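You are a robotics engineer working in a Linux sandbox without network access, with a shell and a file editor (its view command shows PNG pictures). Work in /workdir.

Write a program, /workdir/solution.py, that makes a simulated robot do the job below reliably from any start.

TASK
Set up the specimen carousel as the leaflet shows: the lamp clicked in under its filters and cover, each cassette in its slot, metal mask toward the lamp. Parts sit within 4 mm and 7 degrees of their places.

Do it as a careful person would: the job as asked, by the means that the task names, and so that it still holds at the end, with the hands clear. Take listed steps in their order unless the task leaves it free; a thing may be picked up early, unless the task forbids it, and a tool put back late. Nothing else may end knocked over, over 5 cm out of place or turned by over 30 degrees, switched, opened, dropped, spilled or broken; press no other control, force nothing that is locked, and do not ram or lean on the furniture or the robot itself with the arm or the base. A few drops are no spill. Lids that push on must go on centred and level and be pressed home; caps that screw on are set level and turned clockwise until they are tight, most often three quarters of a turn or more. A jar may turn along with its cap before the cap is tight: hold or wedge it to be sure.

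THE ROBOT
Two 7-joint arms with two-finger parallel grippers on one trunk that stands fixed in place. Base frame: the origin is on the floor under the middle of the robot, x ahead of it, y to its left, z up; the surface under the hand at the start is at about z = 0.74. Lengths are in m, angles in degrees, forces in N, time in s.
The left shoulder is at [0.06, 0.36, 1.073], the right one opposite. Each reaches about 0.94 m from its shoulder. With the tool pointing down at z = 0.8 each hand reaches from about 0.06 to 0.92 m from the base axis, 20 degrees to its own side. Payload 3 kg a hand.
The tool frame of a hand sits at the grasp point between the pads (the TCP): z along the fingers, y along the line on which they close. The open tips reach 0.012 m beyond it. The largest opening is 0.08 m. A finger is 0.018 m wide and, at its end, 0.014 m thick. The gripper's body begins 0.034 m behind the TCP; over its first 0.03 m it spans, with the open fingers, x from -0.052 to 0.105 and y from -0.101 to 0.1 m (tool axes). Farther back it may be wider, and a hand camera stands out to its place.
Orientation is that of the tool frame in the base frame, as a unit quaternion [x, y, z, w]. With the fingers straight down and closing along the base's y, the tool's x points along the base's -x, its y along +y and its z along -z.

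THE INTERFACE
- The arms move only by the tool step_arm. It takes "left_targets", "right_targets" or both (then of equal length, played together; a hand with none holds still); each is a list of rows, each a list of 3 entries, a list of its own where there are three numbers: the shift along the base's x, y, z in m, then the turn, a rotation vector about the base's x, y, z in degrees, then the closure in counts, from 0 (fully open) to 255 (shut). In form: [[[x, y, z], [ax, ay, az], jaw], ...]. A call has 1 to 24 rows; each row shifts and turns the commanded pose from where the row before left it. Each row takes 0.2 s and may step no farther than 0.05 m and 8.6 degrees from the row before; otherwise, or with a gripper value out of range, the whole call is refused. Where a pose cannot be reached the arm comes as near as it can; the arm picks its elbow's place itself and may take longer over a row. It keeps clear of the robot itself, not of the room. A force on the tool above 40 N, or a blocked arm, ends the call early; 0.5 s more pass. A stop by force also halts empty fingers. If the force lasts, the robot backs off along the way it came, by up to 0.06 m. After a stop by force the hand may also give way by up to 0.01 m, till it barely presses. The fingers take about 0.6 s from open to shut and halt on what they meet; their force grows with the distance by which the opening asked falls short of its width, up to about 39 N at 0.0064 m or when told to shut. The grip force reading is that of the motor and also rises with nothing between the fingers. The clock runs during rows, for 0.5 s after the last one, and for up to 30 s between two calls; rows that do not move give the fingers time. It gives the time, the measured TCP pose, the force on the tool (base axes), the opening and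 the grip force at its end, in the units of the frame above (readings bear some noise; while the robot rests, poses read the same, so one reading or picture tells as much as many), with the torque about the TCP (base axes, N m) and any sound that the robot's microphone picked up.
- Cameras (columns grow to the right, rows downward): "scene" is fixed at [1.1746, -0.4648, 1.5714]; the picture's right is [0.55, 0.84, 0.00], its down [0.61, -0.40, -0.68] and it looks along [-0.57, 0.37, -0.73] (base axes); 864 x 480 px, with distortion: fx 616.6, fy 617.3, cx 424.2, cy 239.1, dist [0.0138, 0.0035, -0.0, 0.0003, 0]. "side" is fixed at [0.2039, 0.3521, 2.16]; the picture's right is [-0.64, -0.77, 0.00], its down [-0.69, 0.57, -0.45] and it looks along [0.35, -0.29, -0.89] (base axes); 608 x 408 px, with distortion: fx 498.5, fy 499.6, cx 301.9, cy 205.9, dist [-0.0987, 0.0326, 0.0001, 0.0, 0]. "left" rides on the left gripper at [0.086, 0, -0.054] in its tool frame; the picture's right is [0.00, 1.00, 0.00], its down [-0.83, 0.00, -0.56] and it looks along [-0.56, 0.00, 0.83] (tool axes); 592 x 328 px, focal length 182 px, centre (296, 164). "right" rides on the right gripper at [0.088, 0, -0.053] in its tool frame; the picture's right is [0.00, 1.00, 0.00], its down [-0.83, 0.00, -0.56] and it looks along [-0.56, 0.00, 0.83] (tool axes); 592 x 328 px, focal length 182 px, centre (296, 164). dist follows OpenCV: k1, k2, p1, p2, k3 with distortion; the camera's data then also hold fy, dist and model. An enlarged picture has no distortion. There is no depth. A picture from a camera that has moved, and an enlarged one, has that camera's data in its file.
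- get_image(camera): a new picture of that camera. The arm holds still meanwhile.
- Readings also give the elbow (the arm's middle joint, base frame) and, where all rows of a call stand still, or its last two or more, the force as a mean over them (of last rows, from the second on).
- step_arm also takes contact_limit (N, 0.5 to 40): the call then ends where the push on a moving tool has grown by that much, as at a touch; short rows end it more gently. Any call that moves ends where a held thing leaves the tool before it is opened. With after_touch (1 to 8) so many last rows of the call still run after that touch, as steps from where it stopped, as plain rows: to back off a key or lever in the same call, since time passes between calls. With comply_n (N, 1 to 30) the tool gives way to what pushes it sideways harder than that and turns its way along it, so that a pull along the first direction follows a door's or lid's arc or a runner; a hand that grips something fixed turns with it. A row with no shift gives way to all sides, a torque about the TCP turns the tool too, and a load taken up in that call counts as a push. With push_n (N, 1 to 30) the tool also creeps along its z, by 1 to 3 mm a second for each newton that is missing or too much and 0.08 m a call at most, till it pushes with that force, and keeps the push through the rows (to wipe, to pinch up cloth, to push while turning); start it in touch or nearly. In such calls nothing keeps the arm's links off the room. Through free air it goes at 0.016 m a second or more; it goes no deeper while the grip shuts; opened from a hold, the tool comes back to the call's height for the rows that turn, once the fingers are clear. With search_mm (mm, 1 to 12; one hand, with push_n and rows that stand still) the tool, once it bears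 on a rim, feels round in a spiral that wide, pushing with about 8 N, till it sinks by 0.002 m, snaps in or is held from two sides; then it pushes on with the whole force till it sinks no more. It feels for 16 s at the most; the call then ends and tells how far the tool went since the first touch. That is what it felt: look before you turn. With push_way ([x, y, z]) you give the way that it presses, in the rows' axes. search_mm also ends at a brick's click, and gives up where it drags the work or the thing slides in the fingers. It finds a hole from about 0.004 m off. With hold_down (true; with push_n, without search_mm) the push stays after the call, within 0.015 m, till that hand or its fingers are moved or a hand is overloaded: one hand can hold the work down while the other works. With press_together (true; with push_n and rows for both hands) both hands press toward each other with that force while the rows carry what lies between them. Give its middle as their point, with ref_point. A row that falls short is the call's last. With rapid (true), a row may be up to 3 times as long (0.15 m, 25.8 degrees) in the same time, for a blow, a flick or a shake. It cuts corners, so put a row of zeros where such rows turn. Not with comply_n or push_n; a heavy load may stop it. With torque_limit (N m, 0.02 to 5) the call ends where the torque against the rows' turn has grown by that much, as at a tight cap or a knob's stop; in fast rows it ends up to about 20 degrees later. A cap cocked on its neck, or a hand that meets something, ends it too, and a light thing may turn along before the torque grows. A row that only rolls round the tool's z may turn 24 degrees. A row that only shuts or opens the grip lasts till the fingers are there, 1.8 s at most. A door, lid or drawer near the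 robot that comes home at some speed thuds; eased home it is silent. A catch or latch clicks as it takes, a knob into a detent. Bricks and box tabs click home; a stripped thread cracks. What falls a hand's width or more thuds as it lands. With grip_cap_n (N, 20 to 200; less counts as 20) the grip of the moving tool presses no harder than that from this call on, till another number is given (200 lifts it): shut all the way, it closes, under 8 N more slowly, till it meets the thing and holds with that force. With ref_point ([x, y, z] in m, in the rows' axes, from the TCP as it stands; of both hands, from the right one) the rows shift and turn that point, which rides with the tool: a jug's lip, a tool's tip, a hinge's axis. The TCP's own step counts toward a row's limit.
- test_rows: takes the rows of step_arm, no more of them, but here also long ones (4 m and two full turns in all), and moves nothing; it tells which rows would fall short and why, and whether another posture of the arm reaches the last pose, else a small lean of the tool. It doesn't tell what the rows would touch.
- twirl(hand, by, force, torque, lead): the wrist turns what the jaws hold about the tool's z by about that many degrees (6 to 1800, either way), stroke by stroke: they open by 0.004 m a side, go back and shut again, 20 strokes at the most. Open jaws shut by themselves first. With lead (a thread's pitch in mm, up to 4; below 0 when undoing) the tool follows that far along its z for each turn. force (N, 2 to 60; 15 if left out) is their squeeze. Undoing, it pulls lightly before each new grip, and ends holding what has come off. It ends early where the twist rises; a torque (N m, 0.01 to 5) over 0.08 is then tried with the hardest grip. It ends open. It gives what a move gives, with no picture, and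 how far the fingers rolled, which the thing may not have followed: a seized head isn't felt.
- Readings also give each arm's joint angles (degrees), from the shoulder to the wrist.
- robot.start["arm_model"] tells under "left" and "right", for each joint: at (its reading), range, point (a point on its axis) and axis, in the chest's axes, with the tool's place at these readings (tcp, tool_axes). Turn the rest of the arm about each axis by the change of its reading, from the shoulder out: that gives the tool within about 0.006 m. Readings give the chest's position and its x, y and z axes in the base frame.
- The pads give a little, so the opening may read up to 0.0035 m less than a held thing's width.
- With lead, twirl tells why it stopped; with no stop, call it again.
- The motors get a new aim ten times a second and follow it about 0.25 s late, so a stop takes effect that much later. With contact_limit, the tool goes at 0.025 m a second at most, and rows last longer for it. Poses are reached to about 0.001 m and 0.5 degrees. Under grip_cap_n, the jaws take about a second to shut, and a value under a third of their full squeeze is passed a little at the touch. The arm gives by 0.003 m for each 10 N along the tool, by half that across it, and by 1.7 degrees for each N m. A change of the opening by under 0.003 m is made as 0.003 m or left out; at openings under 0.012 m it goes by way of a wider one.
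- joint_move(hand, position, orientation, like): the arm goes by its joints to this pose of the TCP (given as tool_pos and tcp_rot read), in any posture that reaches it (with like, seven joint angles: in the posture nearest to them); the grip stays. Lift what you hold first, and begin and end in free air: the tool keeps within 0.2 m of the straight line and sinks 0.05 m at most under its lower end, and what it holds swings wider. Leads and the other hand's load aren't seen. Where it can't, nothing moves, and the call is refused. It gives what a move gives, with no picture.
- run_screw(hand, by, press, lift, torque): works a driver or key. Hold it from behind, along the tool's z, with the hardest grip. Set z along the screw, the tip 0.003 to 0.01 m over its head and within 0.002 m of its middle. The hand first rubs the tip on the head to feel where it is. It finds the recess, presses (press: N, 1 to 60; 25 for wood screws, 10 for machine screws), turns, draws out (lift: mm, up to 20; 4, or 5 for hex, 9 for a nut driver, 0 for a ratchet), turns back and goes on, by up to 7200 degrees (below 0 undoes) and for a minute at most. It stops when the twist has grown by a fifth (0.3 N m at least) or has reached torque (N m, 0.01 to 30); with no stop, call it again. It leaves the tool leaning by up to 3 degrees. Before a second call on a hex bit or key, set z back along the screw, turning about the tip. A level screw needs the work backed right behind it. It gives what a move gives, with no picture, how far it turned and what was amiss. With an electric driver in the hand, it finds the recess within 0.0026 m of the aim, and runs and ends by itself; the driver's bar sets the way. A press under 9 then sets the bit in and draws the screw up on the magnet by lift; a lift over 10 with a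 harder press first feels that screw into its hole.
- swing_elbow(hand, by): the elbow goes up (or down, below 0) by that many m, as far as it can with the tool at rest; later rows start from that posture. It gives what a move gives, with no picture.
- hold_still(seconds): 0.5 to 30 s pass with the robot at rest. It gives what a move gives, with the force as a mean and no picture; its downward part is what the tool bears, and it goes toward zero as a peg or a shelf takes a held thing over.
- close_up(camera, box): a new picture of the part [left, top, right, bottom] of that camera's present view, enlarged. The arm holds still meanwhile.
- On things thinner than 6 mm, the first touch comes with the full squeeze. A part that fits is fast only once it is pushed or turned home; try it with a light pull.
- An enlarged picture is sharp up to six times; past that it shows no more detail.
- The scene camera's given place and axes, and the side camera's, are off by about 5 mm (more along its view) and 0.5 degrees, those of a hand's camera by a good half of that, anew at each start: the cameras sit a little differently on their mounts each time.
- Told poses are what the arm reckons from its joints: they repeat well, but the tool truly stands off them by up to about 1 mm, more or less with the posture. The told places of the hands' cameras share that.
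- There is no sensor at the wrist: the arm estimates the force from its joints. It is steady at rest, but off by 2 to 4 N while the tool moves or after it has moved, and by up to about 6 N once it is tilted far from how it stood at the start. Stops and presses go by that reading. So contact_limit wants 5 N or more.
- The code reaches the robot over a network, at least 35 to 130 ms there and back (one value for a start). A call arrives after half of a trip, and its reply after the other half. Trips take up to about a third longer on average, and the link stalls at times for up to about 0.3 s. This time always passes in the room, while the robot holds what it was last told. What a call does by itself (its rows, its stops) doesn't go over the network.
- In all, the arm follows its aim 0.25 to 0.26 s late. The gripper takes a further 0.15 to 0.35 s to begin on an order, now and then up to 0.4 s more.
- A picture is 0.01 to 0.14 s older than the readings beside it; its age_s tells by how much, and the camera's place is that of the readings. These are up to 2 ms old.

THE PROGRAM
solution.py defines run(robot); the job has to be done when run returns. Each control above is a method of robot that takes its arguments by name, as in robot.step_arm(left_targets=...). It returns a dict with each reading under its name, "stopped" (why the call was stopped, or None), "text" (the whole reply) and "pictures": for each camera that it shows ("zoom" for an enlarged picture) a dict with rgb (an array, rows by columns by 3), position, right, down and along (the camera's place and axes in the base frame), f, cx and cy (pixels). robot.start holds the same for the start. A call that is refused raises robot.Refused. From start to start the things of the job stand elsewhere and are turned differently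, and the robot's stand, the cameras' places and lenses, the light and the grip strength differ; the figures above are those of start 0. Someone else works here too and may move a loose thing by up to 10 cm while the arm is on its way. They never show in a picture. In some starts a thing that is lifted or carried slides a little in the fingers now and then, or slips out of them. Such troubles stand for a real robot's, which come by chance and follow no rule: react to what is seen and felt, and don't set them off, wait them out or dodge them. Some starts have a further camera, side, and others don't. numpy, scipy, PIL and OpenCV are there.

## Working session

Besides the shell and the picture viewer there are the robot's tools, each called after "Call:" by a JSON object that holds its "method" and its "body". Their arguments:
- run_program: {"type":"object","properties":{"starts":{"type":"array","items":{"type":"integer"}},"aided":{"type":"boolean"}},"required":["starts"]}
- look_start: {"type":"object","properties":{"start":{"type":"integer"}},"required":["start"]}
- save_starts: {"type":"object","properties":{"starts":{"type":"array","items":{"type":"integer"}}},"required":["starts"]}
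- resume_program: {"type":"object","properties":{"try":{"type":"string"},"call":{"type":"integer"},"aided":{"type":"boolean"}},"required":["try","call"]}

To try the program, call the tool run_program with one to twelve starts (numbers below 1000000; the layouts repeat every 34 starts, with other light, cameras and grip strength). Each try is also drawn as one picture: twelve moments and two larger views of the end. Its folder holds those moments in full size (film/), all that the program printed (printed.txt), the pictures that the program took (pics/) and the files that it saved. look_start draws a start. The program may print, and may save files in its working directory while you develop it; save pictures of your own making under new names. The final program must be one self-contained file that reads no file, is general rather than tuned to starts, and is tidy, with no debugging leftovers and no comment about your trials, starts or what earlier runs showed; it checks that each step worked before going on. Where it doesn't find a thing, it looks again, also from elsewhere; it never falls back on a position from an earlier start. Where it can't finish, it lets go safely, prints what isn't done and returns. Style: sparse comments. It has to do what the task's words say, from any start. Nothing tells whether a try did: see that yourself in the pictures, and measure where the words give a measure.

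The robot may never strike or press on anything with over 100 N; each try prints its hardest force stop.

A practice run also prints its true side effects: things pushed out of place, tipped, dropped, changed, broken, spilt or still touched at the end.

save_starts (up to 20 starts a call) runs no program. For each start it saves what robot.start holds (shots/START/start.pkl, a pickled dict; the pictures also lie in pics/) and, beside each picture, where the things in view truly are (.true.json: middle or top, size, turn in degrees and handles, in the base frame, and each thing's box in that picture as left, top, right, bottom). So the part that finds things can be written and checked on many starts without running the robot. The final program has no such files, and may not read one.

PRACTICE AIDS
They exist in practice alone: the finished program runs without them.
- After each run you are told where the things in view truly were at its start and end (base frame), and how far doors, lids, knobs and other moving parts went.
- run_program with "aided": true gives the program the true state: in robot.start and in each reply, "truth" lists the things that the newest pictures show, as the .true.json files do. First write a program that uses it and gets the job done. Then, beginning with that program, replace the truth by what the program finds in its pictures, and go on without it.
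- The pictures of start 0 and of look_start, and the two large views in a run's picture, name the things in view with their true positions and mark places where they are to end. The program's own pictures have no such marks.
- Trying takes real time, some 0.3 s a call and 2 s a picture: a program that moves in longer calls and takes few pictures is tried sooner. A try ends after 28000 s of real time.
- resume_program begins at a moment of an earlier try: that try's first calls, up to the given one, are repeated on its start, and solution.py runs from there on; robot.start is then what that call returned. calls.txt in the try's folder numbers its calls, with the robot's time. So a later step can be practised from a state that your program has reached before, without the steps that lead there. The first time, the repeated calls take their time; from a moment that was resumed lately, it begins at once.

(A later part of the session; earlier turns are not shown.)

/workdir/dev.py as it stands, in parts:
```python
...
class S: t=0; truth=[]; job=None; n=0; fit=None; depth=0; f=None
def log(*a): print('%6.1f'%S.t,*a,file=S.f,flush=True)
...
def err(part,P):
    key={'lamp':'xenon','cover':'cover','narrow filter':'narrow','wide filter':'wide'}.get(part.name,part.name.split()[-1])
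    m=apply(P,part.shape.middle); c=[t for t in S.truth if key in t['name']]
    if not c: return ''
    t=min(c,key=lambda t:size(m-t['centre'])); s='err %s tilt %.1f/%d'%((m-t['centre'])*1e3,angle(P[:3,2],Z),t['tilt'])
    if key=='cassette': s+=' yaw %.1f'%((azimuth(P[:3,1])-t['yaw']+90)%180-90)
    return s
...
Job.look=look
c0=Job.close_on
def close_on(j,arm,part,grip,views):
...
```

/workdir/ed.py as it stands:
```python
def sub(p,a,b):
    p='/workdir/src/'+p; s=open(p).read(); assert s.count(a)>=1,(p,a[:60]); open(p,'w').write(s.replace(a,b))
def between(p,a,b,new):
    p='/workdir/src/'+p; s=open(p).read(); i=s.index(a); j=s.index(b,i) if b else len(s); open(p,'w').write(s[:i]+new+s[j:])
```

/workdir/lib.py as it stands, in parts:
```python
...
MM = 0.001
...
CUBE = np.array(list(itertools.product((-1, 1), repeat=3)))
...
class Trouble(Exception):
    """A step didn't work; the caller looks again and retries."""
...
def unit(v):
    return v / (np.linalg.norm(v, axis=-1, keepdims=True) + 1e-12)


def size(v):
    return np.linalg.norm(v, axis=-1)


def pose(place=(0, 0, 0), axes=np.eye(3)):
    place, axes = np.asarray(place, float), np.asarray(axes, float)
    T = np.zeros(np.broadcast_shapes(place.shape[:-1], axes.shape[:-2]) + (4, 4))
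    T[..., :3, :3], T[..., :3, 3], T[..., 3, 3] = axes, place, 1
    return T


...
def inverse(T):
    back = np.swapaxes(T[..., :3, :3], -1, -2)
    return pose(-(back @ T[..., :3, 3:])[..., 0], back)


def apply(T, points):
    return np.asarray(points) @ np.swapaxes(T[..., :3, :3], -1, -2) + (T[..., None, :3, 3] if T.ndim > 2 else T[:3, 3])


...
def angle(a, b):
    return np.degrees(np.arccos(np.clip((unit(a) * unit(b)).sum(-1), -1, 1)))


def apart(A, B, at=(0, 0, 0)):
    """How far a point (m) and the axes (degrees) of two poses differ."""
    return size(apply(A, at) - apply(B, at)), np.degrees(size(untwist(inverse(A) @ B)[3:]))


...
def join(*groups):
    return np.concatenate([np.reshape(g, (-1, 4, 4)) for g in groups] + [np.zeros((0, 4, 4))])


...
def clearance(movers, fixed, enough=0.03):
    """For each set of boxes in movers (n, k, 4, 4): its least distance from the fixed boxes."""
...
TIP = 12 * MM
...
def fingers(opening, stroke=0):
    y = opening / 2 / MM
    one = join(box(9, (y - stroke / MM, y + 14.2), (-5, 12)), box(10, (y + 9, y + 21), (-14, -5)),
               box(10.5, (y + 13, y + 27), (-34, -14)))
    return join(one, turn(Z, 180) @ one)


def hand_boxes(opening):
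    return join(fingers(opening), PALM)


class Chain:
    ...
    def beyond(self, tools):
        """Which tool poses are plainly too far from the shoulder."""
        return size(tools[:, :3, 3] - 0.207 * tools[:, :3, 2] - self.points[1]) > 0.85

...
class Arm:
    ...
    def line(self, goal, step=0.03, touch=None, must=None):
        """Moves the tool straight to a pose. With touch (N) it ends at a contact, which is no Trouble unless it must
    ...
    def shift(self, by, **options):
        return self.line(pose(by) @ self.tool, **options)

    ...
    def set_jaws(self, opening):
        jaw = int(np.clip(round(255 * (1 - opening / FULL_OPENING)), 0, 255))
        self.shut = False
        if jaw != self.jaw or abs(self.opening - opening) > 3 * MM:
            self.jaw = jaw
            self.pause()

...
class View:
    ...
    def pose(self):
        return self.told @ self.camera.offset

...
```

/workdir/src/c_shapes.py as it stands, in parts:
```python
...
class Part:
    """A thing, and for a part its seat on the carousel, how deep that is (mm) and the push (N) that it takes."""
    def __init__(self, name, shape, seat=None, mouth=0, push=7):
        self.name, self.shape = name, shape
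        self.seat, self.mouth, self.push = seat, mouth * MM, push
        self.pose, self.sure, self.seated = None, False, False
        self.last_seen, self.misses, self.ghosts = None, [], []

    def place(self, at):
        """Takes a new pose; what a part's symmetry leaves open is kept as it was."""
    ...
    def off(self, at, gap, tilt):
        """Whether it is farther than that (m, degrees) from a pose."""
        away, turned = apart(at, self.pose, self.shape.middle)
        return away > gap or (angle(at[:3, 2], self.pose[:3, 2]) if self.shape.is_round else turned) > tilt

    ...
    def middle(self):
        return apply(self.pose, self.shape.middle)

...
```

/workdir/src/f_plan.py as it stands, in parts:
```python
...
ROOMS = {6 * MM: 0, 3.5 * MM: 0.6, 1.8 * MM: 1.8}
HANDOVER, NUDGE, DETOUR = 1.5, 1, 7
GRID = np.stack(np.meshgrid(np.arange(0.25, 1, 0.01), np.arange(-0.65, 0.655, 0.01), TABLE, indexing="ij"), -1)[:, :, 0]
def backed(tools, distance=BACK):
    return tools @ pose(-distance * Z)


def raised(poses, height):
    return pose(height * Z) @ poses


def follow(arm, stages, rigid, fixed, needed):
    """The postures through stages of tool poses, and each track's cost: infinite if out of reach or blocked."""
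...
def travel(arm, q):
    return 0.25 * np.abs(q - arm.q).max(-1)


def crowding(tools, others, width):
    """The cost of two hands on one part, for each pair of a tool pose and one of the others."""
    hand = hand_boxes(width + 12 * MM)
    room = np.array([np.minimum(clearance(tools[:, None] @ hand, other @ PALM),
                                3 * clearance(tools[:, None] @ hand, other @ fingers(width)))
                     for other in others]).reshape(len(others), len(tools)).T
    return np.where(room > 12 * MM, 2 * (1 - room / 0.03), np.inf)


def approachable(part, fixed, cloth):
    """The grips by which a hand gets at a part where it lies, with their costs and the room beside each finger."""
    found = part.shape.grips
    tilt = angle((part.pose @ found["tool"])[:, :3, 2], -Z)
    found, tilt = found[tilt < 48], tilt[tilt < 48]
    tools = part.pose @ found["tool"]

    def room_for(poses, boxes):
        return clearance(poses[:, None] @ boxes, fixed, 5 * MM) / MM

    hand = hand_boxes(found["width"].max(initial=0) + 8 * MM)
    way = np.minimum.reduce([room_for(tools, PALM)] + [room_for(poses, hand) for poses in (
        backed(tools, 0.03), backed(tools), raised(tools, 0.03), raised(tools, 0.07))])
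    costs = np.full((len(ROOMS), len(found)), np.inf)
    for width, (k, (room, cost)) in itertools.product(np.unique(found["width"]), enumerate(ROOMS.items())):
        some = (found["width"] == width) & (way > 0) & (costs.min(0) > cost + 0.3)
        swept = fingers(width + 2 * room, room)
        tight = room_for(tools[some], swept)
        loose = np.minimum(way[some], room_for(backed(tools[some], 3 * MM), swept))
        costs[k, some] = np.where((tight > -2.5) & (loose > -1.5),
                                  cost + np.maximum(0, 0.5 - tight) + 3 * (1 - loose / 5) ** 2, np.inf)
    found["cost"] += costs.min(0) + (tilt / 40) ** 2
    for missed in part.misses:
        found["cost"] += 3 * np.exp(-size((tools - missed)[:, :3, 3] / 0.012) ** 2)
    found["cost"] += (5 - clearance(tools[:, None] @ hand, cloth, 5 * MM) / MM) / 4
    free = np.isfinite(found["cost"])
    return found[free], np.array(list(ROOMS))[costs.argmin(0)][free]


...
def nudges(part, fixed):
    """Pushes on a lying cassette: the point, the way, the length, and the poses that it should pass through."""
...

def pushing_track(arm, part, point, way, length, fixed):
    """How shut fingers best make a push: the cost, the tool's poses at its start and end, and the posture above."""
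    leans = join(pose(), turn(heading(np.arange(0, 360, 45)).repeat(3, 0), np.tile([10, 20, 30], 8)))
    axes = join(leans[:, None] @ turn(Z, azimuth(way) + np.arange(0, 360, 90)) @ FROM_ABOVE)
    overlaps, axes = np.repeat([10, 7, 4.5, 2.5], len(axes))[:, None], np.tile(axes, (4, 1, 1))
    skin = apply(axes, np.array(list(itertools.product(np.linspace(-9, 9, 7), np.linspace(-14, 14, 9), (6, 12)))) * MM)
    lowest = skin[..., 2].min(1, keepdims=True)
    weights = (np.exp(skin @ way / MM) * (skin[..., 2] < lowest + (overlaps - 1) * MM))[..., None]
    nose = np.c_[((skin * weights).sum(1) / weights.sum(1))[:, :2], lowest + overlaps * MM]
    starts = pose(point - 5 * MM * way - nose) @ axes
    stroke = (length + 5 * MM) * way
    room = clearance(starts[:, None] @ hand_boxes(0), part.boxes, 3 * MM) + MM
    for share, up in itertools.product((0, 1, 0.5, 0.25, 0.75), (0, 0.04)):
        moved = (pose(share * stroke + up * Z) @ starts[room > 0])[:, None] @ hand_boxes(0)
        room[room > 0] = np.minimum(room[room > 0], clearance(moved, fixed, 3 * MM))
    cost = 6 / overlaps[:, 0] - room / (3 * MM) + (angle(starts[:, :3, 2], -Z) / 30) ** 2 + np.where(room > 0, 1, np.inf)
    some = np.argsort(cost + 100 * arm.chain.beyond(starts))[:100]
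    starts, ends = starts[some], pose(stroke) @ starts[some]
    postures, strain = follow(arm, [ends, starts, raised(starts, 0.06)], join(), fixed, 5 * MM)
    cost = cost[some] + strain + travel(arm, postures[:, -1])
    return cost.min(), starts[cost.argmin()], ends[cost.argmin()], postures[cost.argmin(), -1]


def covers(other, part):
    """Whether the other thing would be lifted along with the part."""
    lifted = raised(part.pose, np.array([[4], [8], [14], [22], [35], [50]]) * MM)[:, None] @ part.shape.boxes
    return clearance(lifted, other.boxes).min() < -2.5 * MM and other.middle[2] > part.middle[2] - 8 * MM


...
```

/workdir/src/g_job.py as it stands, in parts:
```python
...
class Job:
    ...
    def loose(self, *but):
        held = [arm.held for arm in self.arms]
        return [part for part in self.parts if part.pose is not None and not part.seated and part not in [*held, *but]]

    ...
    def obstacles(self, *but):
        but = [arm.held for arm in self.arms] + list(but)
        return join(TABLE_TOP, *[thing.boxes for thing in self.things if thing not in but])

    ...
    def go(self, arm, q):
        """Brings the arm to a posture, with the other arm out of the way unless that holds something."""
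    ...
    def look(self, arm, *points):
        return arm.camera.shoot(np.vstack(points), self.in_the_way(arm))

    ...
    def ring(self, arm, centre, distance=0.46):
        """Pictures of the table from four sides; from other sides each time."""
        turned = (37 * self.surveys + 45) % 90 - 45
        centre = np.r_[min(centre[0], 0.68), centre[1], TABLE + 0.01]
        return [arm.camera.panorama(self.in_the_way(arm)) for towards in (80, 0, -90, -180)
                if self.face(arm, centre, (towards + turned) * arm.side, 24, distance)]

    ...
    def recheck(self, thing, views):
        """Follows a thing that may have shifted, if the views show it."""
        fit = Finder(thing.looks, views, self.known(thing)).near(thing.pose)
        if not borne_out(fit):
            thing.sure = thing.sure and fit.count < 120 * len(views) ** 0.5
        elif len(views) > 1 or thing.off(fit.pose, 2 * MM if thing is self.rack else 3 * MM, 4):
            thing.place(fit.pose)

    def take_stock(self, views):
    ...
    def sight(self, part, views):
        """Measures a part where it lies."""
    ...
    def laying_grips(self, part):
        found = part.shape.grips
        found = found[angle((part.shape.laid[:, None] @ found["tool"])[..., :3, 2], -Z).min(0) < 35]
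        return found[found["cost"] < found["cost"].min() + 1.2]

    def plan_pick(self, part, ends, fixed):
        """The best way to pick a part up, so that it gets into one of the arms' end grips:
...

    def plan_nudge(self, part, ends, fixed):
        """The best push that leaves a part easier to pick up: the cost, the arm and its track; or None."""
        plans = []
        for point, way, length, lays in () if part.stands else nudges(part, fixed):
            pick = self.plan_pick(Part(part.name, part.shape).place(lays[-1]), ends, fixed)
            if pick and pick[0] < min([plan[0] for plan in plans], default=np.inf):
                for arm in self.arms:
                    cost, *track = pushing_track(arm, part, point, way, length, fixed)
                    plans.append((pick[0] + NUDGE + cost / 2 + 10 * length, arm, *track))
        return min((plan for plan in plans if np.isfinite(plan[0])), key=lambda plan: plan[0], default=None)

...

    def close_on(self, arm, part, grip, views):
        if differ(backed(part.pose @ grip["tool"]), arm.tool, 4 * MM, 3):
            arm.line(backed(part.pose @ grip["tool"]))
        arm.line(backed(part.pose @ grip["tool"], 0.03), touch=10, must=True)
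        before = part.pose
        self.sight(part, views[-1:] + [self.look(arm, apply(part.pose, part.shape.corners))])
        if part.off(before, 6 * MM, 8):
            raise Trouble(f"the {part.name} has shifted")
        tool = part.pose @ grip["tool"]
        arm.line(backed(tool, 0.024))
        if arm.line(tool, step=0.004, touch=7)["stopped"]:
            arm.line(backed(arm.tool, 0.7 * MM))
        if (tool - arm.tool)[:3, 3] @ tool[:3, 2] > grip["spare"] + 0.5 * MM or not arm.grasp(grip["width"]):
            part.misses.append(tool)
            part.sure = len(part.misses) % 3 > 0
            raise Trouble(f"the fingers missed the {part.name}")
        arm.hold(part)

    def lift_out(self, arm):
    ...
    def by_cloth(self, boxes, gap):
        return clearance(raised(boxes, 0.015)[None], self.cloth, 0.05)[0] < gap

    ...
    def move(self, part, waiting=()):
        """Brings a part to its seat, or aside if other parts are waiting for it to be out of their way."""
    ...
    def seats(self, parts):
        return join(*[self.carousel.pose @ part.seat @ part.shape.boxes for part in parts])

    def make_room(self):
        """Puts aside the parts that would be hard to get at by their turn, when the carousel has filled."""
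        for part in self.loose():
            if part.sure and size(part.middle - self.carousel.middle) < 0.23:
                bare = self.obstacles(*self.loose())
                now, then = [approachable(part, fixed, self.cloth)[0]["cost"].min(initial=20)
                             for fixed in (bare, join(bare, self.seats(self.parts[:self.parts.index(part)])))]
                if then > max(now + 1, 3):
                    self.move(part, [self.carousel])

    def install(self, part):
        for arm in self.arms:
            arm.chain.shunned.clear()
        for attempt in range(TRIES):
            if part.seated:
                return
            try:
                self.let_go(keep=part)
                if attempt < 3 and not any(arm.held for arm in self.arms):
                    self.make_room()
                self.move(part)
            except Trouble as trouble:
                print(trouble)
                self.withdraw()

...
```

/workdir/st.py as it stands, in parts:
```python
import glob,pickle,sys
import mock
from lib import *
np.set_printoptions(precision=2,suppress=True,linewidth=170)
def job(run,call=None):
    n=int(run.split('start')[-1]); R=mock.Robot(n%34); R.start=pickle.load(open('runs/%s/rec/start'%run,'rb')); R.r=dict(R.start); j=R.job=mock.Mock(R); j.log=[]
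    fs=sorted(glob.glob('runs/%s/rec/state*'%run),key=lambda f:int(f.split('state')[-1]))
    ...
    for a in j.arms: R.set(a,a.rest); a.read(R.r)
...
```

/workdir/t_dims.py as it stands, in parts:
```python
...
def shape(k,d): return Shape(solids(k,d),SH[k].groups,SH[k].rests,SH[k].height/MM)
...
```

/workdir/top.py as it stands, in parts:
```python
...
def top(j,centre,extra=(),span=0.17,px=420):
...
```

```bash
cd /workdir; python3 - <<'E'
from ed import *
between('g_job.py','    def plan_nudge(','    def close_on(','''    def plan_nudge(self, part, ends, fixed, limit):
        """The best push that brings the cost of a pick under a limit: the arm, its track and the part's; or None."""
        plan = None
        for point, way, length, lays in nudges(part, fixed):
            pushed = Part(part.name, part.shape).place(lays[-1])
            tracks = [(*pushing_track(arm, part, point, way, length, fixed, self.cloth), arm) for arm in self.arms]
            cost, tools, posture, arm = min(tracks, key=lambda track: track[0])
            cost = NUDGE + cost / 2 + 10 * length + 3 * self.by_cloth(pushed.boxes, 0)
            pick = cost < limit and self.plan_pick(pushed, ends, fixed)
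            if pick and pick[0] + cost < limit:
                limit, plan = pick[0] + cost, (arm, posture, tools, lays)
        return plan

    def blocker(self, part, ends, waiting):
        """A loose part that lies on this one or keeps the hands from it; or None."""
        others = self.loose(part, *waiting)
        on_top = [other for other in others if covers(other, part)]
        if on_top:
            return max(on_top, key=lambda other: other.middle[2])
        plan = self.plan_pick(part, ends, self.obstacles(part))
        if plan and plan[0] < 7:
            return None
        free = self.plan_pick(part, ends, self.obstacles(part, *others))
        if not free or plan and plan[0] < free[0] + 4:
            return None
        tool = part.pose @ free[2]["tool"]
        hand = join(tool, backed(tool, 0.03), backed(tool))[:, None] @ hand_boxes(free[2]["width"] + 2 * free[3])
        return min(others, key=lambda other: clearance(hand, other.boxes).min())

    def examine(self, arm, part, doubted):
        """Measures a part and its neighbours from near by; gives the view, unless all had to be looked for anew."""
        wide = self.look(arm, part.middle + CUBE * (0.11, 0.11, 0.01))
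        views = [self.look(arm, apply(part.pose, part.shape.corners), part.middle + CUBE * 0.03)]
        self.sight(part, views)
        neighbours = [other for other in self.loose(part) + [self.rack] if other.sure
                      and size((other.middle - part.middle)[:2]) < 0.06 + other.shape.radius]
        for other in neighbours:
            self.recheck(other, [wide])
        if all(other.sure or other in doubted for other in neighbours):
            return views
        doubted += neighbours
        self.take_stock(self.ring(arm, part.middle, 0.38))
        return []

    def nudge(self, part, ends, waiting, limit):
        """Pushes a lying cassette to where the fingers get at it better, or puts aside what hinders that;
        whether there was a way."""
        if part not in self.cassettes or abs(part.pose[2, 0]) < 0.6 or len(part.pushes) >= 6:
            return False
        others = self.loose(part, *waiting)
        for fixed in (self.obstacles(part), self.obstacles(part, *others))[:1 + bool(others)]:
            plan = self.plan_nudge(part, ends, fixed, limit)
            if plan:
                break
        else:
            return False
        (arm, posture, tools, lays), before = plan, part.pose
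        swept = join(join(tools, raised(tools, 0.04))[:, None] @ hand_boxes(0), lays[5:, None] @ part.shape.boxes)
        hindrance = min(others, key=lambda other: clearance(swept[None], other.boxes)[0], default=None)
        if len(fixed) < len(self.obstacles(part)) and clearance(swept[None], hindrance.boxes)[0] < 0:
            self.move(hindrance, waiting + [part])
            return True
        self.go(arm, posture)
        if self.examine(arm, part, []) and not part.off(before, 4 * MM, 6):
            part.pushes.append(tools[0])
            self.push(arm, part.pose @ inverse(before) @ tools)
            part.place(lays[-1])
            part.sure, part.misses, part.ghosts = False, [], []
            self.look_for(part)
        return True

    def push(self, arm, tools):
        start, end = tools[0], pose((tools[-1] - tools[0])[:3, 3] * (1, 1, 0))
        arm.set_jaws(0)
        arm.line(raised(start, 0.025), touch=10, must=True)
        if arm.line(start, step=0.004, touch=6)["stopped"]:
            arm.shift(0.7 * MM * Z)
        if (arm.tool - start)[2, 3] < 3 * MM:
            arm.line(end @ arm.tool, step=0.005, touch=8)
            arm.shift(-3 * MM * unit(end[:3, 3]), touch=8)
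        arm.shift(0.06 * Z)
        arm.set_jaws(0.04)

    def pick(self, part, ends, waiting):
        """Picks a part up, having put aside what is in the way."""
        views, doubted, pushable = [], [], True
        for _ in range(20):
            blocker = self.blocker(part, ends, waiting)
            if blocker:
                self.move(blocker, waiting + [part])
                views = []
                continue
            plan = self.plan_pick(part, ends, self.obstacles(part))
            if pushable and (not plan or views and plan[2]["cost"] > AWKWARD):
                pushable = self.nudge(part, ends, waiting, plan[0] if plan else np.inf)
                if pushable:
                    views = []
                    continue
            if not plan:
                part.sure = False
                raise Trouble(f"no hand gets at the {part.name}")
            _, arm, grip, room, postures = plan
            gap, tilt = apart(backed(part.pose @ grip["tool"]), arm.tool)
            arm.set_jaws(grip["width"] + 2 * room)
            if views and views[-1].camera is arm.camera and gap < 0.03 and tilt < 20:
                break
            self.go(arm, postures[-1])
            views = self.examine(arm, part, doubted)
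        else:
            raise Trouble(f"the {part.name} doesn't come free")
        self.close_on(arm, part, grip, views)
        self.lift_out(arm)

''')
sub('f_plan.py','HANDOVER, NUDGE, DETOUR = 1.5, 1, 7','HANDOVER, NUDGE, AWKWARD, DETOUR = 1.5, 1, 4, 7')
sub('f_plan.py','def pushing_track(arm, part, point, way, length, fixed):','def pushing_track(arm, part, point, way, length, fixed, cloth):')
between('f_plan.py','    cost = 6 / overlaps[:, 0]','def covers(other, part):','''    cost = 6 / overlaps[:, 0] - room / (3 * MM) + (angle(starts[:, :3, 2], -Z) / 30) ** 2 + np.where(room > 0, 1, np.inf)
    cost += 4 * (clearance(starts[:, None] @ fingers(0), cloth) < 0) + near_any(starts, part.pushes)
    some = np.argsort(cost + 100 * arm.chain.beyond(starts))[:100]
    tools = pose(np.linspace(0, 1, 4)[:, None, None] * stroke) @ starts[some]
    postures, strain = follow(arm, [tools[-1], tools[0], raised(tools[0], 0.06)], join(), fixed, 5 * MM)
    cost = cost[some] + strain + travel(arm, postures[:, -1])
    return cost.min(), tools[:, cost.argmin()], postures[cost.argmin(), -1]


''')
sub('f_plan.py','''    for missed in part.misses:
        found["cost"] += 3 * np.exp(-size((tools - missed)[:, :3, 3] / 0.012) ** 2)
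''','''    found["cost"] += near_any(tools, part.misses)
''')
sub('f_plan.py','''def crowding(''','''def near_any(tools, tried):
    """The cost of tool poses that are close to ones which have been tried."""
    return sum(3 * np.exp(-size((tools - tool)[:, :3, 3] / 0.012) ** 2) for tool in tried)


def crowding(''')
sub('c_shapes.py','self.last_seen, self.misses, self.ghosts = None, [], []','self.last_seen, self.misses, self.pushes, self.ghosts = None, [], [], []')
between('g_job.py','    def make_room(self):','    def install(self','''    def make_room(self):
        """Puts aside the parts that would be hard to get at by their turn, when the carousel has filled."""
        for part in self.loose():
            ahead = [other for other in self.parts[:self.parts.index(part)] if not other.seated]
            if ahead and part.sure and size(part.middle - self.carousel.middle) < 0.23:
                bare, ends = self.obstacles(*self.loose()), dict.fromkeys(self.arms, self.laying_grips(part))
                now, then = [(self.plan_pick(part, ends, fixed) or [30])[0]
                             for fixed in (bare, join(bare, self.seats(ahead)))]
                if then > min(max(now + 1, 4), 9):
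                    self.move(part, [self.carousel])

''')
sub('../dev.py',"c0=Job.close_on","""p0=Job.push
def push(j,arm,tools):
    p=min(j.loose(),key=lambda p:size(p.middle-tools[0][:3,3])); log('  PUSH #%d'%S.calls,arm.name,p.name,'roll %.0f'%np.degrees(np.arcsin(p.pose[2,1])),apply(inverse(p.pose),apply(tools[0],TIP*Z))*1e3,p.pose[:3,:3].T@(tools[-1]-tools[0])[:3,3]*1e3,'lean %.0f'%angle(tools[0][:3,2],-Z),'rack',j.rack.middle*1e3); return p0(j,arm,tools)
Job.push=push
lf0=Job.look_for
def look_for(j,p):
    b=p.pose; lf0(j,p)
    if b is not None: log('    look_for',p.name,'off %.0f mm %.0f deg'%tuple(np.array(apart(b,p.pose,p.shape.middle))*(1e3,1)),'roll %.0f'%np.degrees(np.arcsin(p.pose[2,1])),err(p,p.pose),'rack',j.rack.middle*1e3)
Job.look_for=look_for
c0=Job.close_on""")
E
python3 build.py; cat mk.sh; grep -n "class Mock" -A45 mock.py | cut -c1-170
```

```text
2151 lines
export OMP_NUM_THREADS=1 OPENBLAS_NUM_THREADS=1
echo $@ | tr ' ' '\n' | xargs -P2 -I{} sh -c 'python3 mock.py {} > v/m{}.txt 2>&1'; for s in $@; do cat v/m$s.txt; done
40:class Mock(Job):
41-    def begin(j):
42-        j.ground[1]=1; T=truth(j.n); rng=np.random.default_rng(j.n); get=lambda n:[t for t in T if n in t['name']]
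43-        c=get('carousel')[0]; j.set_carousel(pose(c['centre'])@turn(Z,c['yaw']-90))
44-        for t,col in zip(get('cassette'),RING):
45-            p=j.cassettes[ORDER.index(col)]
46-            p.place(pose(t['centre'])@turn(Z,t['yaw']-90+180*rng.integers(2))@turn(Y,t['tilt'])@turn(Z,180*rng.integers(2))@pose(-p.shape.middle))
47-        for p,n in zip(j.tower,('xenon','narrow','wide','cover')):
48-            t=get(n)[0]; p.place(pose(t['centre']-p.shape.middle))
49-        for t in get('leaflet'):
50-            best=[pose(np.r_[t['centre'][:2],TABLE])@turn(Z,t['yaw']+a) for a in (0,180)]
51-            j.leaflet.place(min(best,key=lambda P:P[:3,1]@(j.carousel.middle-P[:3,3])))
52-        if not j.leaflet.sure: j.leaflet.place(pose((3,0,0)))
53-        for t in get('tray'):
54-            if t['size'][0]>0.23: j.rack.place(pose(np.r_[t['centre'][:2],TABLE])@turn(Z,t['yaw']))
55-            else: j.ground[1][np.abs(GRID-t['centre']).max(-1)<0.13]=0
56-        if os.path.exists('data/%d.fit'%j.n):
57-            P=pickle.load(open('data/%d.fit'%j.n,'rb'))[0]
58-            for k,col in enumerate(RING): j.cassettes[ORDER.index(col)].place(P[k+1])
59-            j.rack.place(P[14]); j.leaflet.place(P[15])
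60-        if os.path.exists('data/%d.world'%j.n):
61-            W,cl,gr=pickle.load(open('data/%d.world'%j.n,'rb')); j.ground=gr if gr.ndim==3 else np.array([j.ground[0],1.0*~np.isin(GRID.round(3)@[1000,1,0],gr.round(3)
62-            for p in j.things:
63-                if W[p.name] is not None: p.place(W[p.name])
64-        j.surveys=1
65-        for a in j.arms: a.shift(Z*max(0,1.08-a.tool[2,3])); j.park(a)
66-    def look(j,a,*p): return V(a.camera)
67-    def sight(j,p,v):
68-        low=apply(p.pose,p.shape.corners)[:,2].min()
69-        p.place(raised(p.pose,max(0,TABLE-low-0.001)))
70-    def sight_load(j,a,*v): return True
71-    def sight_carousel(j,a,v): return j.carousel.pose
72-    def recheck(j,*a): pass
73-    def look_for(j,p): p.sure=True
74-    def inspect(j,a,p): p.place(j.carousel.pose@p.seat)
75-    def trails_cloth(j,a): j.log[-1]+='~'; return False
76-    def close_on(j,a,p,g,v):
77-        j.log.append('%s:%s%s'%(p.name.split()[0],a.name[0].upper(),'%.1f'%g['cost'] if g['cost']>2.5 else '')); return Job.close_on(j,a,p,g,v)
78-    def hand_over(j,a,t): r=Job.hand_over(j,a,t); j.log[-1]+='>' if r else 'x'; return r
79-    def put_down(j,a): r=Job.put_down(j,a); j.log[-1]+='_' if r else '!'; return r
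80-    def seat(j,a):
81-        r=Job.seat(j,a)
82-        if r: j.log[-1]+='.'
83-        return r
84-if __name__=='__main__':
85-  for n in map(int,sys.argv[1:]):
```

```bash
cd /workdir
sh mk.sh 3 18 13 | cut -c1-400
```

```text
3 sim 698 cpu 143 calls 417 jm 95 pink:R_ purple:R_ lamp:L. narrow:L. wide:R. cover:L. green:R. black:R_ red:R3.0>. black:L>. yellow:R2.9_ orange:R~>. purple:L>. yellow:L>. teal:R>. pink:R>. blue:R>. [The carousel is set up.]
18 sim 629 cpu 46 calls 370 jm 81 blue:L_ lamp:L. narrow:L. wide:L. cover:L. red:L_ green:L>. red:L>. black:L>. orange:R>. purple:R3.3~>. yellow:R>. teal:L>. pink:R2.8>. blue:R>. [The carousel is set up.]
13 sim 643 cpu 103 calls 373 jm 83 lamp:L. narrow:L. wide:L. cover:L. teal:R~_ green:R>. red:R>. black:R>. orange:R>. purple:R>. yellow:R2.6>. teal:L>. pink:R>. blue:R>. [The carousel is set up.]
```

```bash
cd /workdir; cat > solution.py <<'E'
import sys; sys.path.insert(0,'/workdir')
import dev
def run(robot): dev.run(robot,cap=12)
E
```

```text
(no output)
```

Call:
{"method": "run_program", "body": {"starts": [3,5,10,13,17,18,11,12,14], "aided": true}}

```text
start 3: the program ran to its end; ended at 1166 s after 894 calls; force stops 1, the hardest at 40 N; side effects: none; picture: runs/022_start3/film.png
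truly, at the start (base frame, m): specimen carousel middle [0.725, -0.055, 0.769], turned -90.0 degrees; panel cassette middle [0.763, -0.264, 0.761], turned 67.0 degrees; swatch cassette middle [0.781, -0.217, 0.753], turned -161.0 degrees; swatch cassette middle [0.65, -0.235, 0.801], turned -90.0 degrees; swatch cassette middle [0.727, -0.391, 0.765], turned -159.0 degrees; swatch cassette middle [0.876, -0.211, 0.752], turned -175.0 degrees; swatch cassette middle [0.739, -0.442, 0.757], turned -130.0 degrees; swatch cassette middle [0.685, -0.351, 0.755], turned -14.0 degrees; swatch cassette middle [0.842, -0.326, 0.76], turned 111.0 degrees; swatch cassette middle [0.589, -0.425, 0.752], turned 29.0 degrees; narrow filter middle [0.783, 0.078, 0.787], turned 13.0 degrees; wide filter middle [0.559, 0.226, 0.796], turned -100.0 degrees; lamp cover middle [0.776, 0.235, 0.759], turned -87.0 degrees; xenon lamp middle [0.742, 0.29, 0.791], turned -88.0 degrees; parts tray middle [0.714, 0.234, 0.749], turned -88.0 degrees; teal t-shirt middle [0.779, -0.547, 0.77], its own corners (two of the hem, then the upper outer ends) [[0.79, -0.578, 0.748], [0.797, -0.552, 0.741], [0.867, -0.488, 0.741], [0.679, -0.573, 0.742]], the middle of its top edge [0.762, -0.503, 0.742], 22% lying open
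truly, at the end (base frame, m): specimen carousel middle [0.725, -0.055, 0.769], turned -90.0 degrees; panel cassette middle [0.655, -0.081, 0.83], turned 110.0 degrees; swatch cassette middle [0.688, -0.121, 0.83], turned 150.0 degrees; swatch cassette middle [0.738, -0.128, 0.83], turned -170.0 degrees; swatch cassette middle [0.784, -0.104, 0.83], turned -130.0 degrees; swatch cassette middle [0.802, -0.055, 0.83], turned -90.0 degrees; swatch cassette middle [0.784, -0.006, 0.83], turned -50.0 degrees; swatch cassette middle [0.74, 0.022, 0.83], turned -10.0 degrees; swatch cassette middle [0.688, 0.011, 0.83], turned 30.0 degrees; swatch cassette middle [0.655, -0.029, 0.83], turned 70.0 degrees; narrow filter middle [0.726, -0.055, 0.829], turned -88.0 degrees; wide filter middle [0.727, -0.055, 0.831], turned -130.0 degrees; lamp cover middle [0.726, -0.054, 0.893], turned -93.0 degrees; xenon lamp middle [0.726, -0.055, 0.83], turned -92.0 degrees
sim 1166 real 1378 cpu 215 troubles 1 ALL IN PLACE

start 5: the program ran to its end; ended at 986 s after 760 calls; force stops 0; side effects: none; picture: runs/022_start5/film.png
truly, at the start (base frame, m): specimen carousel middle [0.701, 0.015, 0.769], turned -169.0 degrees; panel cassette middle [0.687, -0.336, 0.801], turned -90.0 degrees; swatch cassette middle [0.64, -0.172, 0.754], turned 11.0 degrees; swatch cassette middle [0.6, -0.185, 0.801], turned -90.0 degrees; swatch cassette middle [0.54, -0.293, 0.754], turned 63.0 degrees; swatch cassette middle [0.649, -0.291, 0.785], turned 51.0 degrees; swatch cassette middle [0.762, -0.218, 0.801], turned 126.0 degrees; swatch cassette middle [0.711, -0.297, 0.751], turned 179.0 degrees; swatch cassette middle [0.749, -0.266, 0.763], turned -137.0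 degrees; swatch cassette middle [0.6, -0.335, 0.801], turned -90.0 degrees; narrow filter middle [0.668, 0.229, 0.792], turned 14.0 degrees; wide filter middle [0.61, 0.305, 0.801], turned -90.0 degrees; lamp cover middle [0.642, 0.383, 0.755], turned 62.0 degrees; xenon lamp middle [0.715, 0.305, 0.791], turned -90.0 degrees; parts tray middle [0.685, 0.25, 0.749], turned -90.0 degrees; parts tray middle [0.685, -0.26, 0.75], turned -90.0 degrees
truly, at the end (base frame, m): specimen carousel middle [0.701, 0.015, 0.769], turned -169.0 degrees; panel cassette middle [0.662, 0.079, 0.83], turned 31.0 degrees; swatch cassette middle [0.629, 0.039, 0.83], turned 71.0 degrees; swatch cassette middle [0.63, -0.013, 0.83], turned 111.0 degrees; swatch cassette middle [0.664, -0.052, 0.83], turned 151.0 degrees; swatch cassette middle [0.716, -0.061, 0.83], turned -169.0 degrees; swatch cassette middle [0.759, -0.034, 0.83], turned -129.0 degrees; swatch cassette middle [0.777, 0.015, 0.83], turned -89.0 degrees; swatch cassette middle [0.759, 0.063, 0.83], turned -49.0 degrees; swatch cassette middle [0.713, 0.089, 0.83], turned -9.0 degrees; narrow filter middle [0.702, 0.014, 0.829], turned -29.0 degrees; wide filter middle [0.701, 0.014, 0.831], turned -157.0 degrees; lamp cover middle [0.7, 0.014, 0.893], turned 15.0 degrees; xenon lamp middle [0.701, 0.014, 0.83], turned -126.0 degrees
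sim 985 real 1084 cpu 138 troubles 2 ALL IN PLACE

start 10: the program ran to its end; ended at 1549 s after 1162 calls; force stops 0; side effects: none; picture: runs/022_start10/film.png
truly, at the start (base frame, m): specimen carousel middle [0.725, -0.005, 0.769], turned -90.0 degrees; panel cassette middle [0.766, -0.279, 0.76], turned 6.0 degrees; swatch cassette middle [0.673, -0.218, 0.758], turned 109.0 degrees; swatch cassette middle [0.758, -0.154, 0.755], turned 54.0 degrees; swatch cassette middle [0.82, -0.338, 0.802], turned -90.0 degrees; swatch cassette middle [0.593, -0.172, 0.754], turned -47.0 degrees; swatch cassette middle [0.849, -0.235, 0.754], turned -176.0 degrees; swatch cassette middle [0.878, -0.345, 0.753], turned 155.0 degrees; swatch cassette middle [0.8, -0.299, 0.759], turned 89.0 degrees; swatch cassette middle [0.593, -0.313, 0.754], turned -41.0 degrees; narrow filter middle [0.638, 0.124, 0.787], turned 108.0 degrees; wide filter middle [0.66, 0.305, 0.801], turned -90.0 degrees; lamp cover middle [0.739, 0.233, 0.759], turned 26.0 degrees; xenon lamp middle [0.765, 0.305, 0.791], turned -90.0 degrees; parts tray middle [0.735, 0.25, 0.749], turned -90.0 degrees; parts tray middle [0.735, -0.26, 0.75], turned -90.0 degrees
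truly, at the end (base frame, m): specimen carousel middle [0.725, -0.005, 0.769], turned -90.0 degrees; panel cassette middle [0.654, -0.031, 0.83], turned 110.0 degrees; swatch cassette middle [0.688, -0.07, 0.83], turned 150.0 degrees; swatch cassette middle [0.739, -0.08, 0.83], turned -170.0 degrees; swatch cassette middle [0.784, -0.054, 0.83], turned -130.0 degrees; swatch cassette middle [0.802, -0.005, 0.83], turned -90.0 degrees; swatch cassette middle [0.784, 0.044, 0.83], turned -50.0 degrees; swatch cassette middle [0.739, 0.07, 0.83], turned -10.0 degrees; swatch cassette middle [0.688, 0.061, 0.83], turned 30.0 degrees; swatch cassette middle [0.654, 0.021, 0.83], turned 70.0 degrees; narrow filter middle [0.726, -0.005, 0.829], turned 119.0 degrees; wide filter middle [0.725, -0.005, 0.831], turned -138.0 degrees; lamp cover middle [0.725, -0.005, 0.893], turned -15.0 degrees
sim 1549 real 1860 cpu 497 troubles 7 ALL IN PLACE

start 13: the program ran to its end; ended at 1172 s after 857 calls; force stops 0; side effects: none; picture: runs/022_start13/film.png
truly, at the start (base frame, m): specimen carousel middle [0.71, 0.072, 0.769], turned -87.0 degrees; panel cassette middle [0.729, -0.294, 0.767], turned -61.0 degrees; swatch cassette middle [0.847, -0.271, 0.753], turned 70.0 degrees; swatch cassette middle [0.674, -0.339, 0.754], turned -104.0 degrees; swatch cassette middle [0.82, -0.134, 0.755], turned 179.0 degrees; swatch cassette middle [0.673, -0.132, 0.753], turned -10.0 degrees; swatch cassette middle [0.607, -0.219, 0.764], turned -159.0 degrees; swatch cassette middle [0.748, -0.118, 0.754], turned -15.0 degrees; swatch cassette middle [0.745, -0.233, 0.751], turned 168.0 degrees; swatch cassette middle [0.587, -0.35, 0.749],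 turned -108.0 degrees; narrow filter middle [0.657, 0.211, 0.792], turned -6.0 degrees; wide filter middle [0.6, 0.358, 0.801], turned -91.0 degrees; lamp cover middle [0.702, 0.289, 0.759], turned -84.0 degrees; xenon lamp middle [0.705, 0.356, 0.791], turned -91.0 degrees; parts tray middle [0.674, 0.302, 0.749], turned -91.0 degrees; teal t-shirt middle [0.728, -0.447, 0.77], its own corners (two of the hem, then the upper outer ends) [[0.74, -0.478, 0.749], [0.747, -0.452, 0.741], [0.814, -0.387, 0.741], [0.629, -0.473, 0.741]], the middle of its top edge [0.711, -0.403, 0.742], 21% lying open
truly, at the end (base frame, m): specimen carousel middle [0.71, 0.072, 0.769], turned -87.0 degrees; panel cassette middle [0.644, 0.044, 0.83], turned 113.0 degrees; swatch cassette middle [0.677, 0.005, 0.83], turned 153.0 degrees; swatch cassette middle [0.728, 0.001, 0.83], turned -167.0 degrees; swatch cassette middle [0.772, 0.027, 0.83], turned -127.0 degrees; swatch cassette middle [0.787, 0.077, 0.83], turned -87.0 degrees; swatch cassette middle [0.766, 0.123, 0.83], turned -47.0 degrees; swatch cassette middle [0.721, 0.148, 0.83], turned -7.0 degrees; swatch cassette middle [0.67, 0.136, 0.83], turned 33.0 degrees; swatch cassette middle [0.639, 0.095, 0.83], turned 73.0 degrees; narrow filter middle [0.712, 0.073, 0.829], turned -26.0 degrees; wide filter middle [0.712, 0.072, 0.831], turned -122.0 degrees; lamp cover middle [0.711, 0.071, 0.893], turned -118.0 degrees; xenon lamp middle [0.712, 0.072, 0.83], turned -107.0 degrees
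sim 1172 real 1407 cpu 208 troubles 2 OFF: green 3.0mm 3deg

start 17: the program ran to its end; ended at 1528 s after 1138 calls; force stops 0; side effects: none; picture: runs/022_start17/film.png
truly, at the start (base frame, m): specimen carousel middle [0.648, 0.091, 0.769], turned -100.0 degrees; panel cassette middle [0.577, -0.102, 0.756], turned -180.0 degrees; swatch cassette middle [0.619, -0.195, 0.781], turned -27.0 degrees; swatch cassette middle [0.649, -0.124, 0.766], turned -2.0 degrees; swatch cassette middle [0.738, -0.168, 0.761], turned -10.0 degrees; swatch cassette middle [0.601, -0.198, 0.765], turned -113.0 degrees; swatch cassette middle [0.684, -0.286, 0.756], turned 58.0 degrees; swatch cassette middle [0.805, -0.121, 0.755], turned -166.0 degrees; swatch cassette middle [0.698, -0.229, 0.766], turned 44.0 degrees; swatch cassette middle [0.483, -0.203, 0.746], turned 32.0 degrees; narrow filter middle [0.798, 0.418, 0.792], turned -157.0 degrees; wide filter middle [0.607, 0.326, 0.801], turned -3.0 degrees; lamp cover middle [0.747, 0.484, 0.754], turned -8.0 degrees; xenon lamp middle [0.72, 0.385, 0.791], turned -90.0 degrees; parts tray middle [0.685, -0.16, 0.75], turned -90.0 degrees; parts tray middle [0.689, 0.33, 0.749], turned -90.0 degrees
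truly, at the end (base frame, m): specimen carousel middle [0.648, 0.091, 0.769], turned -100.0 degrees; panel cassette middle [0.578, 0.079, 0.83], turned 100.0 degrees; swatch cassette middle [0.601, 0.033, 0.83], turned 141.0 degrees; swatch cassette middle [0.65, 0.015, 0.83], turned 179.0 degrees; swatch cassette middle [0.698, 0.033, 0.83], turned -141.0 degrees; swatch cassette middle [0.725, 0.077, 0.83], turned -100.0 degrees; swatch cassette middle [0.716, 0.128, 0.83], turned -60.0 degrees; swatch cassette middle [0.91, -0.177, 0.755], turned 176.0 degrees; swatch cassette middle [0.624, 0.162, 0.83], turned 20.0 degrees; swatch cassette middle [0.584, 0.129, 0.83], turned 60.0 degrees; narrow filter middle [0.65, 0.091, 0.829], turned 157.0 degrees; wide filter middle [0.65, 0.09, 0.831], turned -45.0 degrees; lamp cover middle [0.65, 0.091, 0.893], turned -66.0 degrees; xenon lamp middle [0.65, 0.091, 0.83], turned -140.0 degrees
sim 1528 real 1830 cpu 392 troubles 9 OFF: black 3.7mm 3deg, blue 419.1mm 164deg

start 18: the program ran to its end; ended at 1020 s after 775 calls; force stops 0; side effects: none; picture: runs/022_start18/film.png
truly, at the start (base frame, m): specimen carousel middle [0.663, 0.158, 0.769], turned -97.0 degrees; panel cassette middle [0.58, -0.015, 0.754], turned 30.0 degrees; swatch cassette middle [0.655, -0.106, 0.763], turned -140.0 degrees; swatch cassette middle [0.681, -0.032, 0.753], turned -14.0 degrees; swatch cassette middle [0.674, -0.145, 0.751], turned -1.0 degrees; swatch cassette middle [0.669, -0.248, 0.755], turned 139.0 degrees; swatch cassette middle [0.781, -0.113, 0.753], turned -48.0 degrees; swatch cassette middle [0.78, 0.013, 0.751], turned 59.0 degrees; swatch cassette middle [0.59, -0.118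, 0.751], turned 16.0 degrees; swatch cassette middle [0.434, -0.201, 0.746], turned 32.0 degrees; narrow filter middle [0.714, 0.451, 0.792], turned 33.0 degrees; wide filter middle [0.463, 0.39, 0.796], turned -134.0 degrees; lamp cover middle [0.656, 0.38, 0.759], turned -68.0 degrees; xenon lamp middle [0.657, 0.452, 0.791], turned -95.0 degrees; parts tray middle [0.623, 0.4, 0.749], turned -95.0 degrees; parts tray middle [0.635, -0.11, 0.75], turned -90.0 degrees
truly, at the end (base frame, m): specimen carousel middle [0.663, 0.158, 0.769], turned -97.0 degrees; panel cassette middle [0.591, 0.14, 0.83], turned 103.0 degrees; swatch cassette middle [0.619, 0.098, 0.83], turned 143.0 degrees; swatch cassette middle [0.668, 0.083, 0.83], turned -178.0 degrees; swatch cassette middle [0.716, 0.103, 0.83], turned -137.0 degrees; swatch cassette middle [0.739, 0.149, 0.83], turned -97.0 degrees; swatch cassette middle [0.728, 0.2, 0.83], turned -57.0 degrees; swatch cassette middle [0.686, 0.231, 0.83], turned -17.0 degrees; swatch cassette middle [0.634, 0.228, 0.83], turned 23.0 degrees; swatch cassette middle [0.597, 0.192, 0.83], turned 63.0 degrees; narrow filter middle [0.665, 0.158, 0.829], turned -15.0 degrees; wide filter middle [0.664, 0.158, 0.831], turned 178.0 degrees; lamp cover middle [0.664, 0.157, 0.893], turned -97.0 degrees
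sim 1020 real 1243 cpu 170 troubles 4 ALL IN PLACE

start 11: the program ran to its end; ended at 1141 s after 982 calls; force stops 0; side effects: none; picture: runs/022_start11/film.png
truly, at the start (base frame, m): specimen carousel middle [0.589, -0.031, 0.769], turned -92.0 degrees; panel cassette middle [0.692, -0.399, 0.754], turned 178.0 degrees; swatch cassette middle [0.673, -0.231, 0.753], turned 20.0 degrees; swatch cassette middle [0.597, -0.404, 0.754], turned -148.0 degrees; swatch cassette middle [0.572, -0.257, 0.762], turned 178.0 degrees; swatch cassette middle [0.744, -0.301, 0.758], turned 0.0 degrees; swatch cassette middle [0.626, -0.28, 0.762], turned -125.0 degrees; swatch cassette middle [0.638, -0.344, 0.761], turned -105.0 degrees; swatch cassette middle [0.495, -0.269, 0.754], turned -29.0 degrees; swatch cassette middle [0.533, -0.471, 0.751], turned -12.0 degrees; narrow filter middle [0.734, 0.221, 0.792], turned 125.0 degrees; wide filter middle [0.552, 0.257, 0.801], turned -86.0 degrees; lamp cover middle [0.647, 0.153, 0.759], turned 59.0 degrees; xenon lamp middle [0.657, 0.264, 0.791], turned -86.0 degrees; parts tray middle [0.635, -0.31, 0.75], turned -90.0 degrees; teal t-shirt middle [0.679, -0.546, 0.77], its own corners (two of the hem, then the upper outer ends) [[0.69, -0.578, 0.749], [0.697, -0.552, 0.741], [0.765, -0.488, 0.741], [0.579, -0.573, 0.742]], the middle of its top edge [0.662, -0.502, 0.742], 22% lying open
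truly, at the end (base frame, m): specimen carousel middle [0.589, -0.031, 0.769], turned -92.0 degrees; panel cassette middle [0.518, -0.055, 0.83], turned 108.0 degrees; swatch cassette middle [0.552, -0.094, 0.83], turned 148.0 degrees; swatch cassette middle [0.602, -0.106, 0.83], turned -172.0 degrees; swatch cassette middle [0.648, -0.081, 0.83], turned -132.0 degrees; swatch cassette middle [0.667, -0.033, 0.83], turned -92.0 degrees; swatch cassette middle [0.651, 0.016, 0.83], turned -52.0 degrees; swatch cassette middle [0.606, 0.041, 0.83], turned -12.0 degrees; swatch cassette middle [0.554, 0.035, 0.83], turned 28.0 degrees; swatch cassette middle [0.52, -0.003, 0.83], turned 69.0 degrees; narrow filter middle [0.591, -0.031, 0.829], turned 92.0 degrees; wide filter middle [0.591, -0.031, 0.831], turned -74.0 degrees; lamp cover middle [0.59, -0.032, 0.893], turned 44.0 degrees; xenon lamp middle [0.591, -0.031, 0.83], turned -138.0 degrees
sim 1141 real 1360 cpu 171 troubles 4 ALL IN PLACE

start 12: the program ran to its end; ended at 763 s after 674 calls; force stops 1, the hardest at 40 N; side effects: none; picture: runs/022_start12/film.png
truly, at the start (base frame, m): specimen carousel middle [0.674, 0.105, 0.769], turned -89.0 degrees; panel cassette middle [0.56, -0.067, 0.756], turned 165.0 degrees; swatch cassette middle [0.58, -0.251, 0.759], turned -172.0 degrees; swatch cassette middle [0.776, -0.027, 0.752], turned -91.0 degrees; swatch cassette middle [0.856, -0.088, 0.751], turned 87.0 degrees; swatch cassette middle [0.789, -0.197, 0.759], turned -86.0 degrees; swatch cassette middle [0.652, -0.234, 0.753], turned -171.0 degrees; swatch cassette middle [0.733, -0.119, 0.751], turned -13.0 degrees; swatch cassette middle [0.54, -0.181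, 0.752], turned -4.0 degrees; swatch cassette middle [0.461, -0.323, 0.746], turned -100.0 degrees; narrow filter middle [0.767, 0.452, 0.792], turned 5.0 degrees; wide filter middle [0.651, 0.412, 0.801], turned 37.0 degrees; lamp cover middle [0.705, 0.335, 0.759], turned -89.0 degrees; xenon lamp middle [0.713, 0.456, 0.791], turned -88.0 degrees; parts tray middle [0.685, 0.4, 0.749], turned -88.0 degrees; parts tray middle [0.685, -0.16, 0.75], turned -90.0 degrees
truly, at the end (base frame, m): specimen carousel middle [0.674, 0.105, 0.769], turned -89.0 degrees; panel cassette middle [0.605, 0.077, 0.83], turned 111.0 degrees; swatch cassette middle [0.639, 0.038, 0.83], turned 151.0 degrees; swatch cassette middle [0.69, 0.03, 0.83], turned -169.0 degrees; swatch cassette middle [0.857, -0.087, 0.751], turned 86.0 degrees; swatch cassette middle [0.389, -0.03, 0.745], turned 0.0 degrees; swatch cassette middle [0.732, 0.155, 0.83], turned -49.0 degrees; swatch cassette middle [0.735, -0.117, 0.751], turned -12.0 degrees; swatch cassette middle [0.54, -0.181, 0.751], turned -4.0 degrees; swatch cassette middle [0.461, -0.323, 0.746], turned -100.0 degrees; narrow filter middle [0.676, 0.105, 0.829], turned -36.0 degrees; wide filter middle [0.675, 0.105, 0.831], turned -7.0 degrees; lamp cover middle [0.676, 0.105, 0.893], turned -115.0 degrees
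sim 763 real 1017 cpu 154 troubles 14 OFF: yellow 205.0mm 145deg, purple 396.5mm 89deg, blue 311.1mm 89deg, pink 372.6mm 90deg, teal 482.1mm 171deg

start 14: the program ran to its end; ended at 1420 s after 1254 calls; force stops 0; side effects: none; picture: runs/022_start14/film.png
truly, at the start (base frame, m): specimen carousel middle [0.663, 0.005, 0.769], turned -2.0 degrees; panel cassette middle [0.738, -0.224, 0.759], turned 106.0 degrees; swatch cassette middle [0.741, -0.15, 0.766], turned -62.0 degrees; swatch cassette middle [0.684, -0.321, 0.753], turned 171.0 degrees; swatch cassette middle [0.903, -0.331, 0.751], turned -110.0 degrees; swatch cassette middle [0.76, -0.156, 0.755], turned -132.0 degrees; swatch cassette middle [0.885, -0.128, 0.75], turned 75.0 degrees; swatch cassette middle [0.849, -0.261, 0.76], turned 79.0 degrees; swatch cassette middle [0.773, -0.349, 0.754], turned 170.0 degrees; swatch cassette middle [0.616, -0.363, 0.756], turned 19.0 degrees; narrow filter middle [0.658, 0.162, 0.792], turned 57.0 degrees; wide filter middle [0.515, 0.253, 0.796], turned -171.0 degrees; lamp cover middle [0.812, 0.17, 0.759], turned -60.0 degrees; xenon lamp middle [0.765, 0.305, 0.791], turned -90.0 degrees; teal t-shirt middle [0.779, -0.496, 0.77], its own corners (two of the hem, then the upper outer ends) [[0.79, -0.528, 0.749], [0.797, -0.502, 0.741], [0.865, -0.438, 0.741], [0.679, -0.523, 0.742]], the middle of its top edge [0.762, -0.452, 0.742], 22% lying open; parts tray middle [0.735, -0.26, 0.75], turned -90.0 degrees
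truly, at the end (base frame, m): specimen carousel middle [0.663, 0.005, 0.769], turned -2.0 degrees; panel cassette middle [0.736, -0.222, 0.765], turned 37.0 degrees; swatch cassette middle [0.727, -0.034, 0.83], turned -122.0 degrees; swatch cassette middle [0.738, 0.017, 0.83], turned -82.0 degrees; swatch cassette middle [0.903, -0.332, 0.751], turned -109.0 degrees; swatch cassette middle [0.767, -0.154, 0.755], turned -137.0 degrees; swatch cassette middle [0.895, -0.118, 0.746], turned 68.0 degrees; swatch cassette middle [0.851, -0.265, 0.759], turned 81.0 degrees; swatch cassette middle [0.766, -0.345, 0.754], turned 165.0 degrees; swatch cassette middle [0.609, -0.348, 0.756], turned 15.0 degrees; narrow filter middle [0.663, 0.006, 0.829], turned 43.0 degrees; wide filter middle [0.663, 0.006, 0.831], turned 131.0 degrees; lamp cover middle [0.663, 0.006, 0.893], turned -50.0 degrees
sim 1420 real 1904 cpu 583 troubles 12 OFF: black 176.3mm 161deg, yellow 445.0mm 94deg, purple 267.9mm 135deg, orange 344.6mm 89deg, blue 395.4mm 101deg, pink 366.7mm 93deg, teal 294.6mm 14
```

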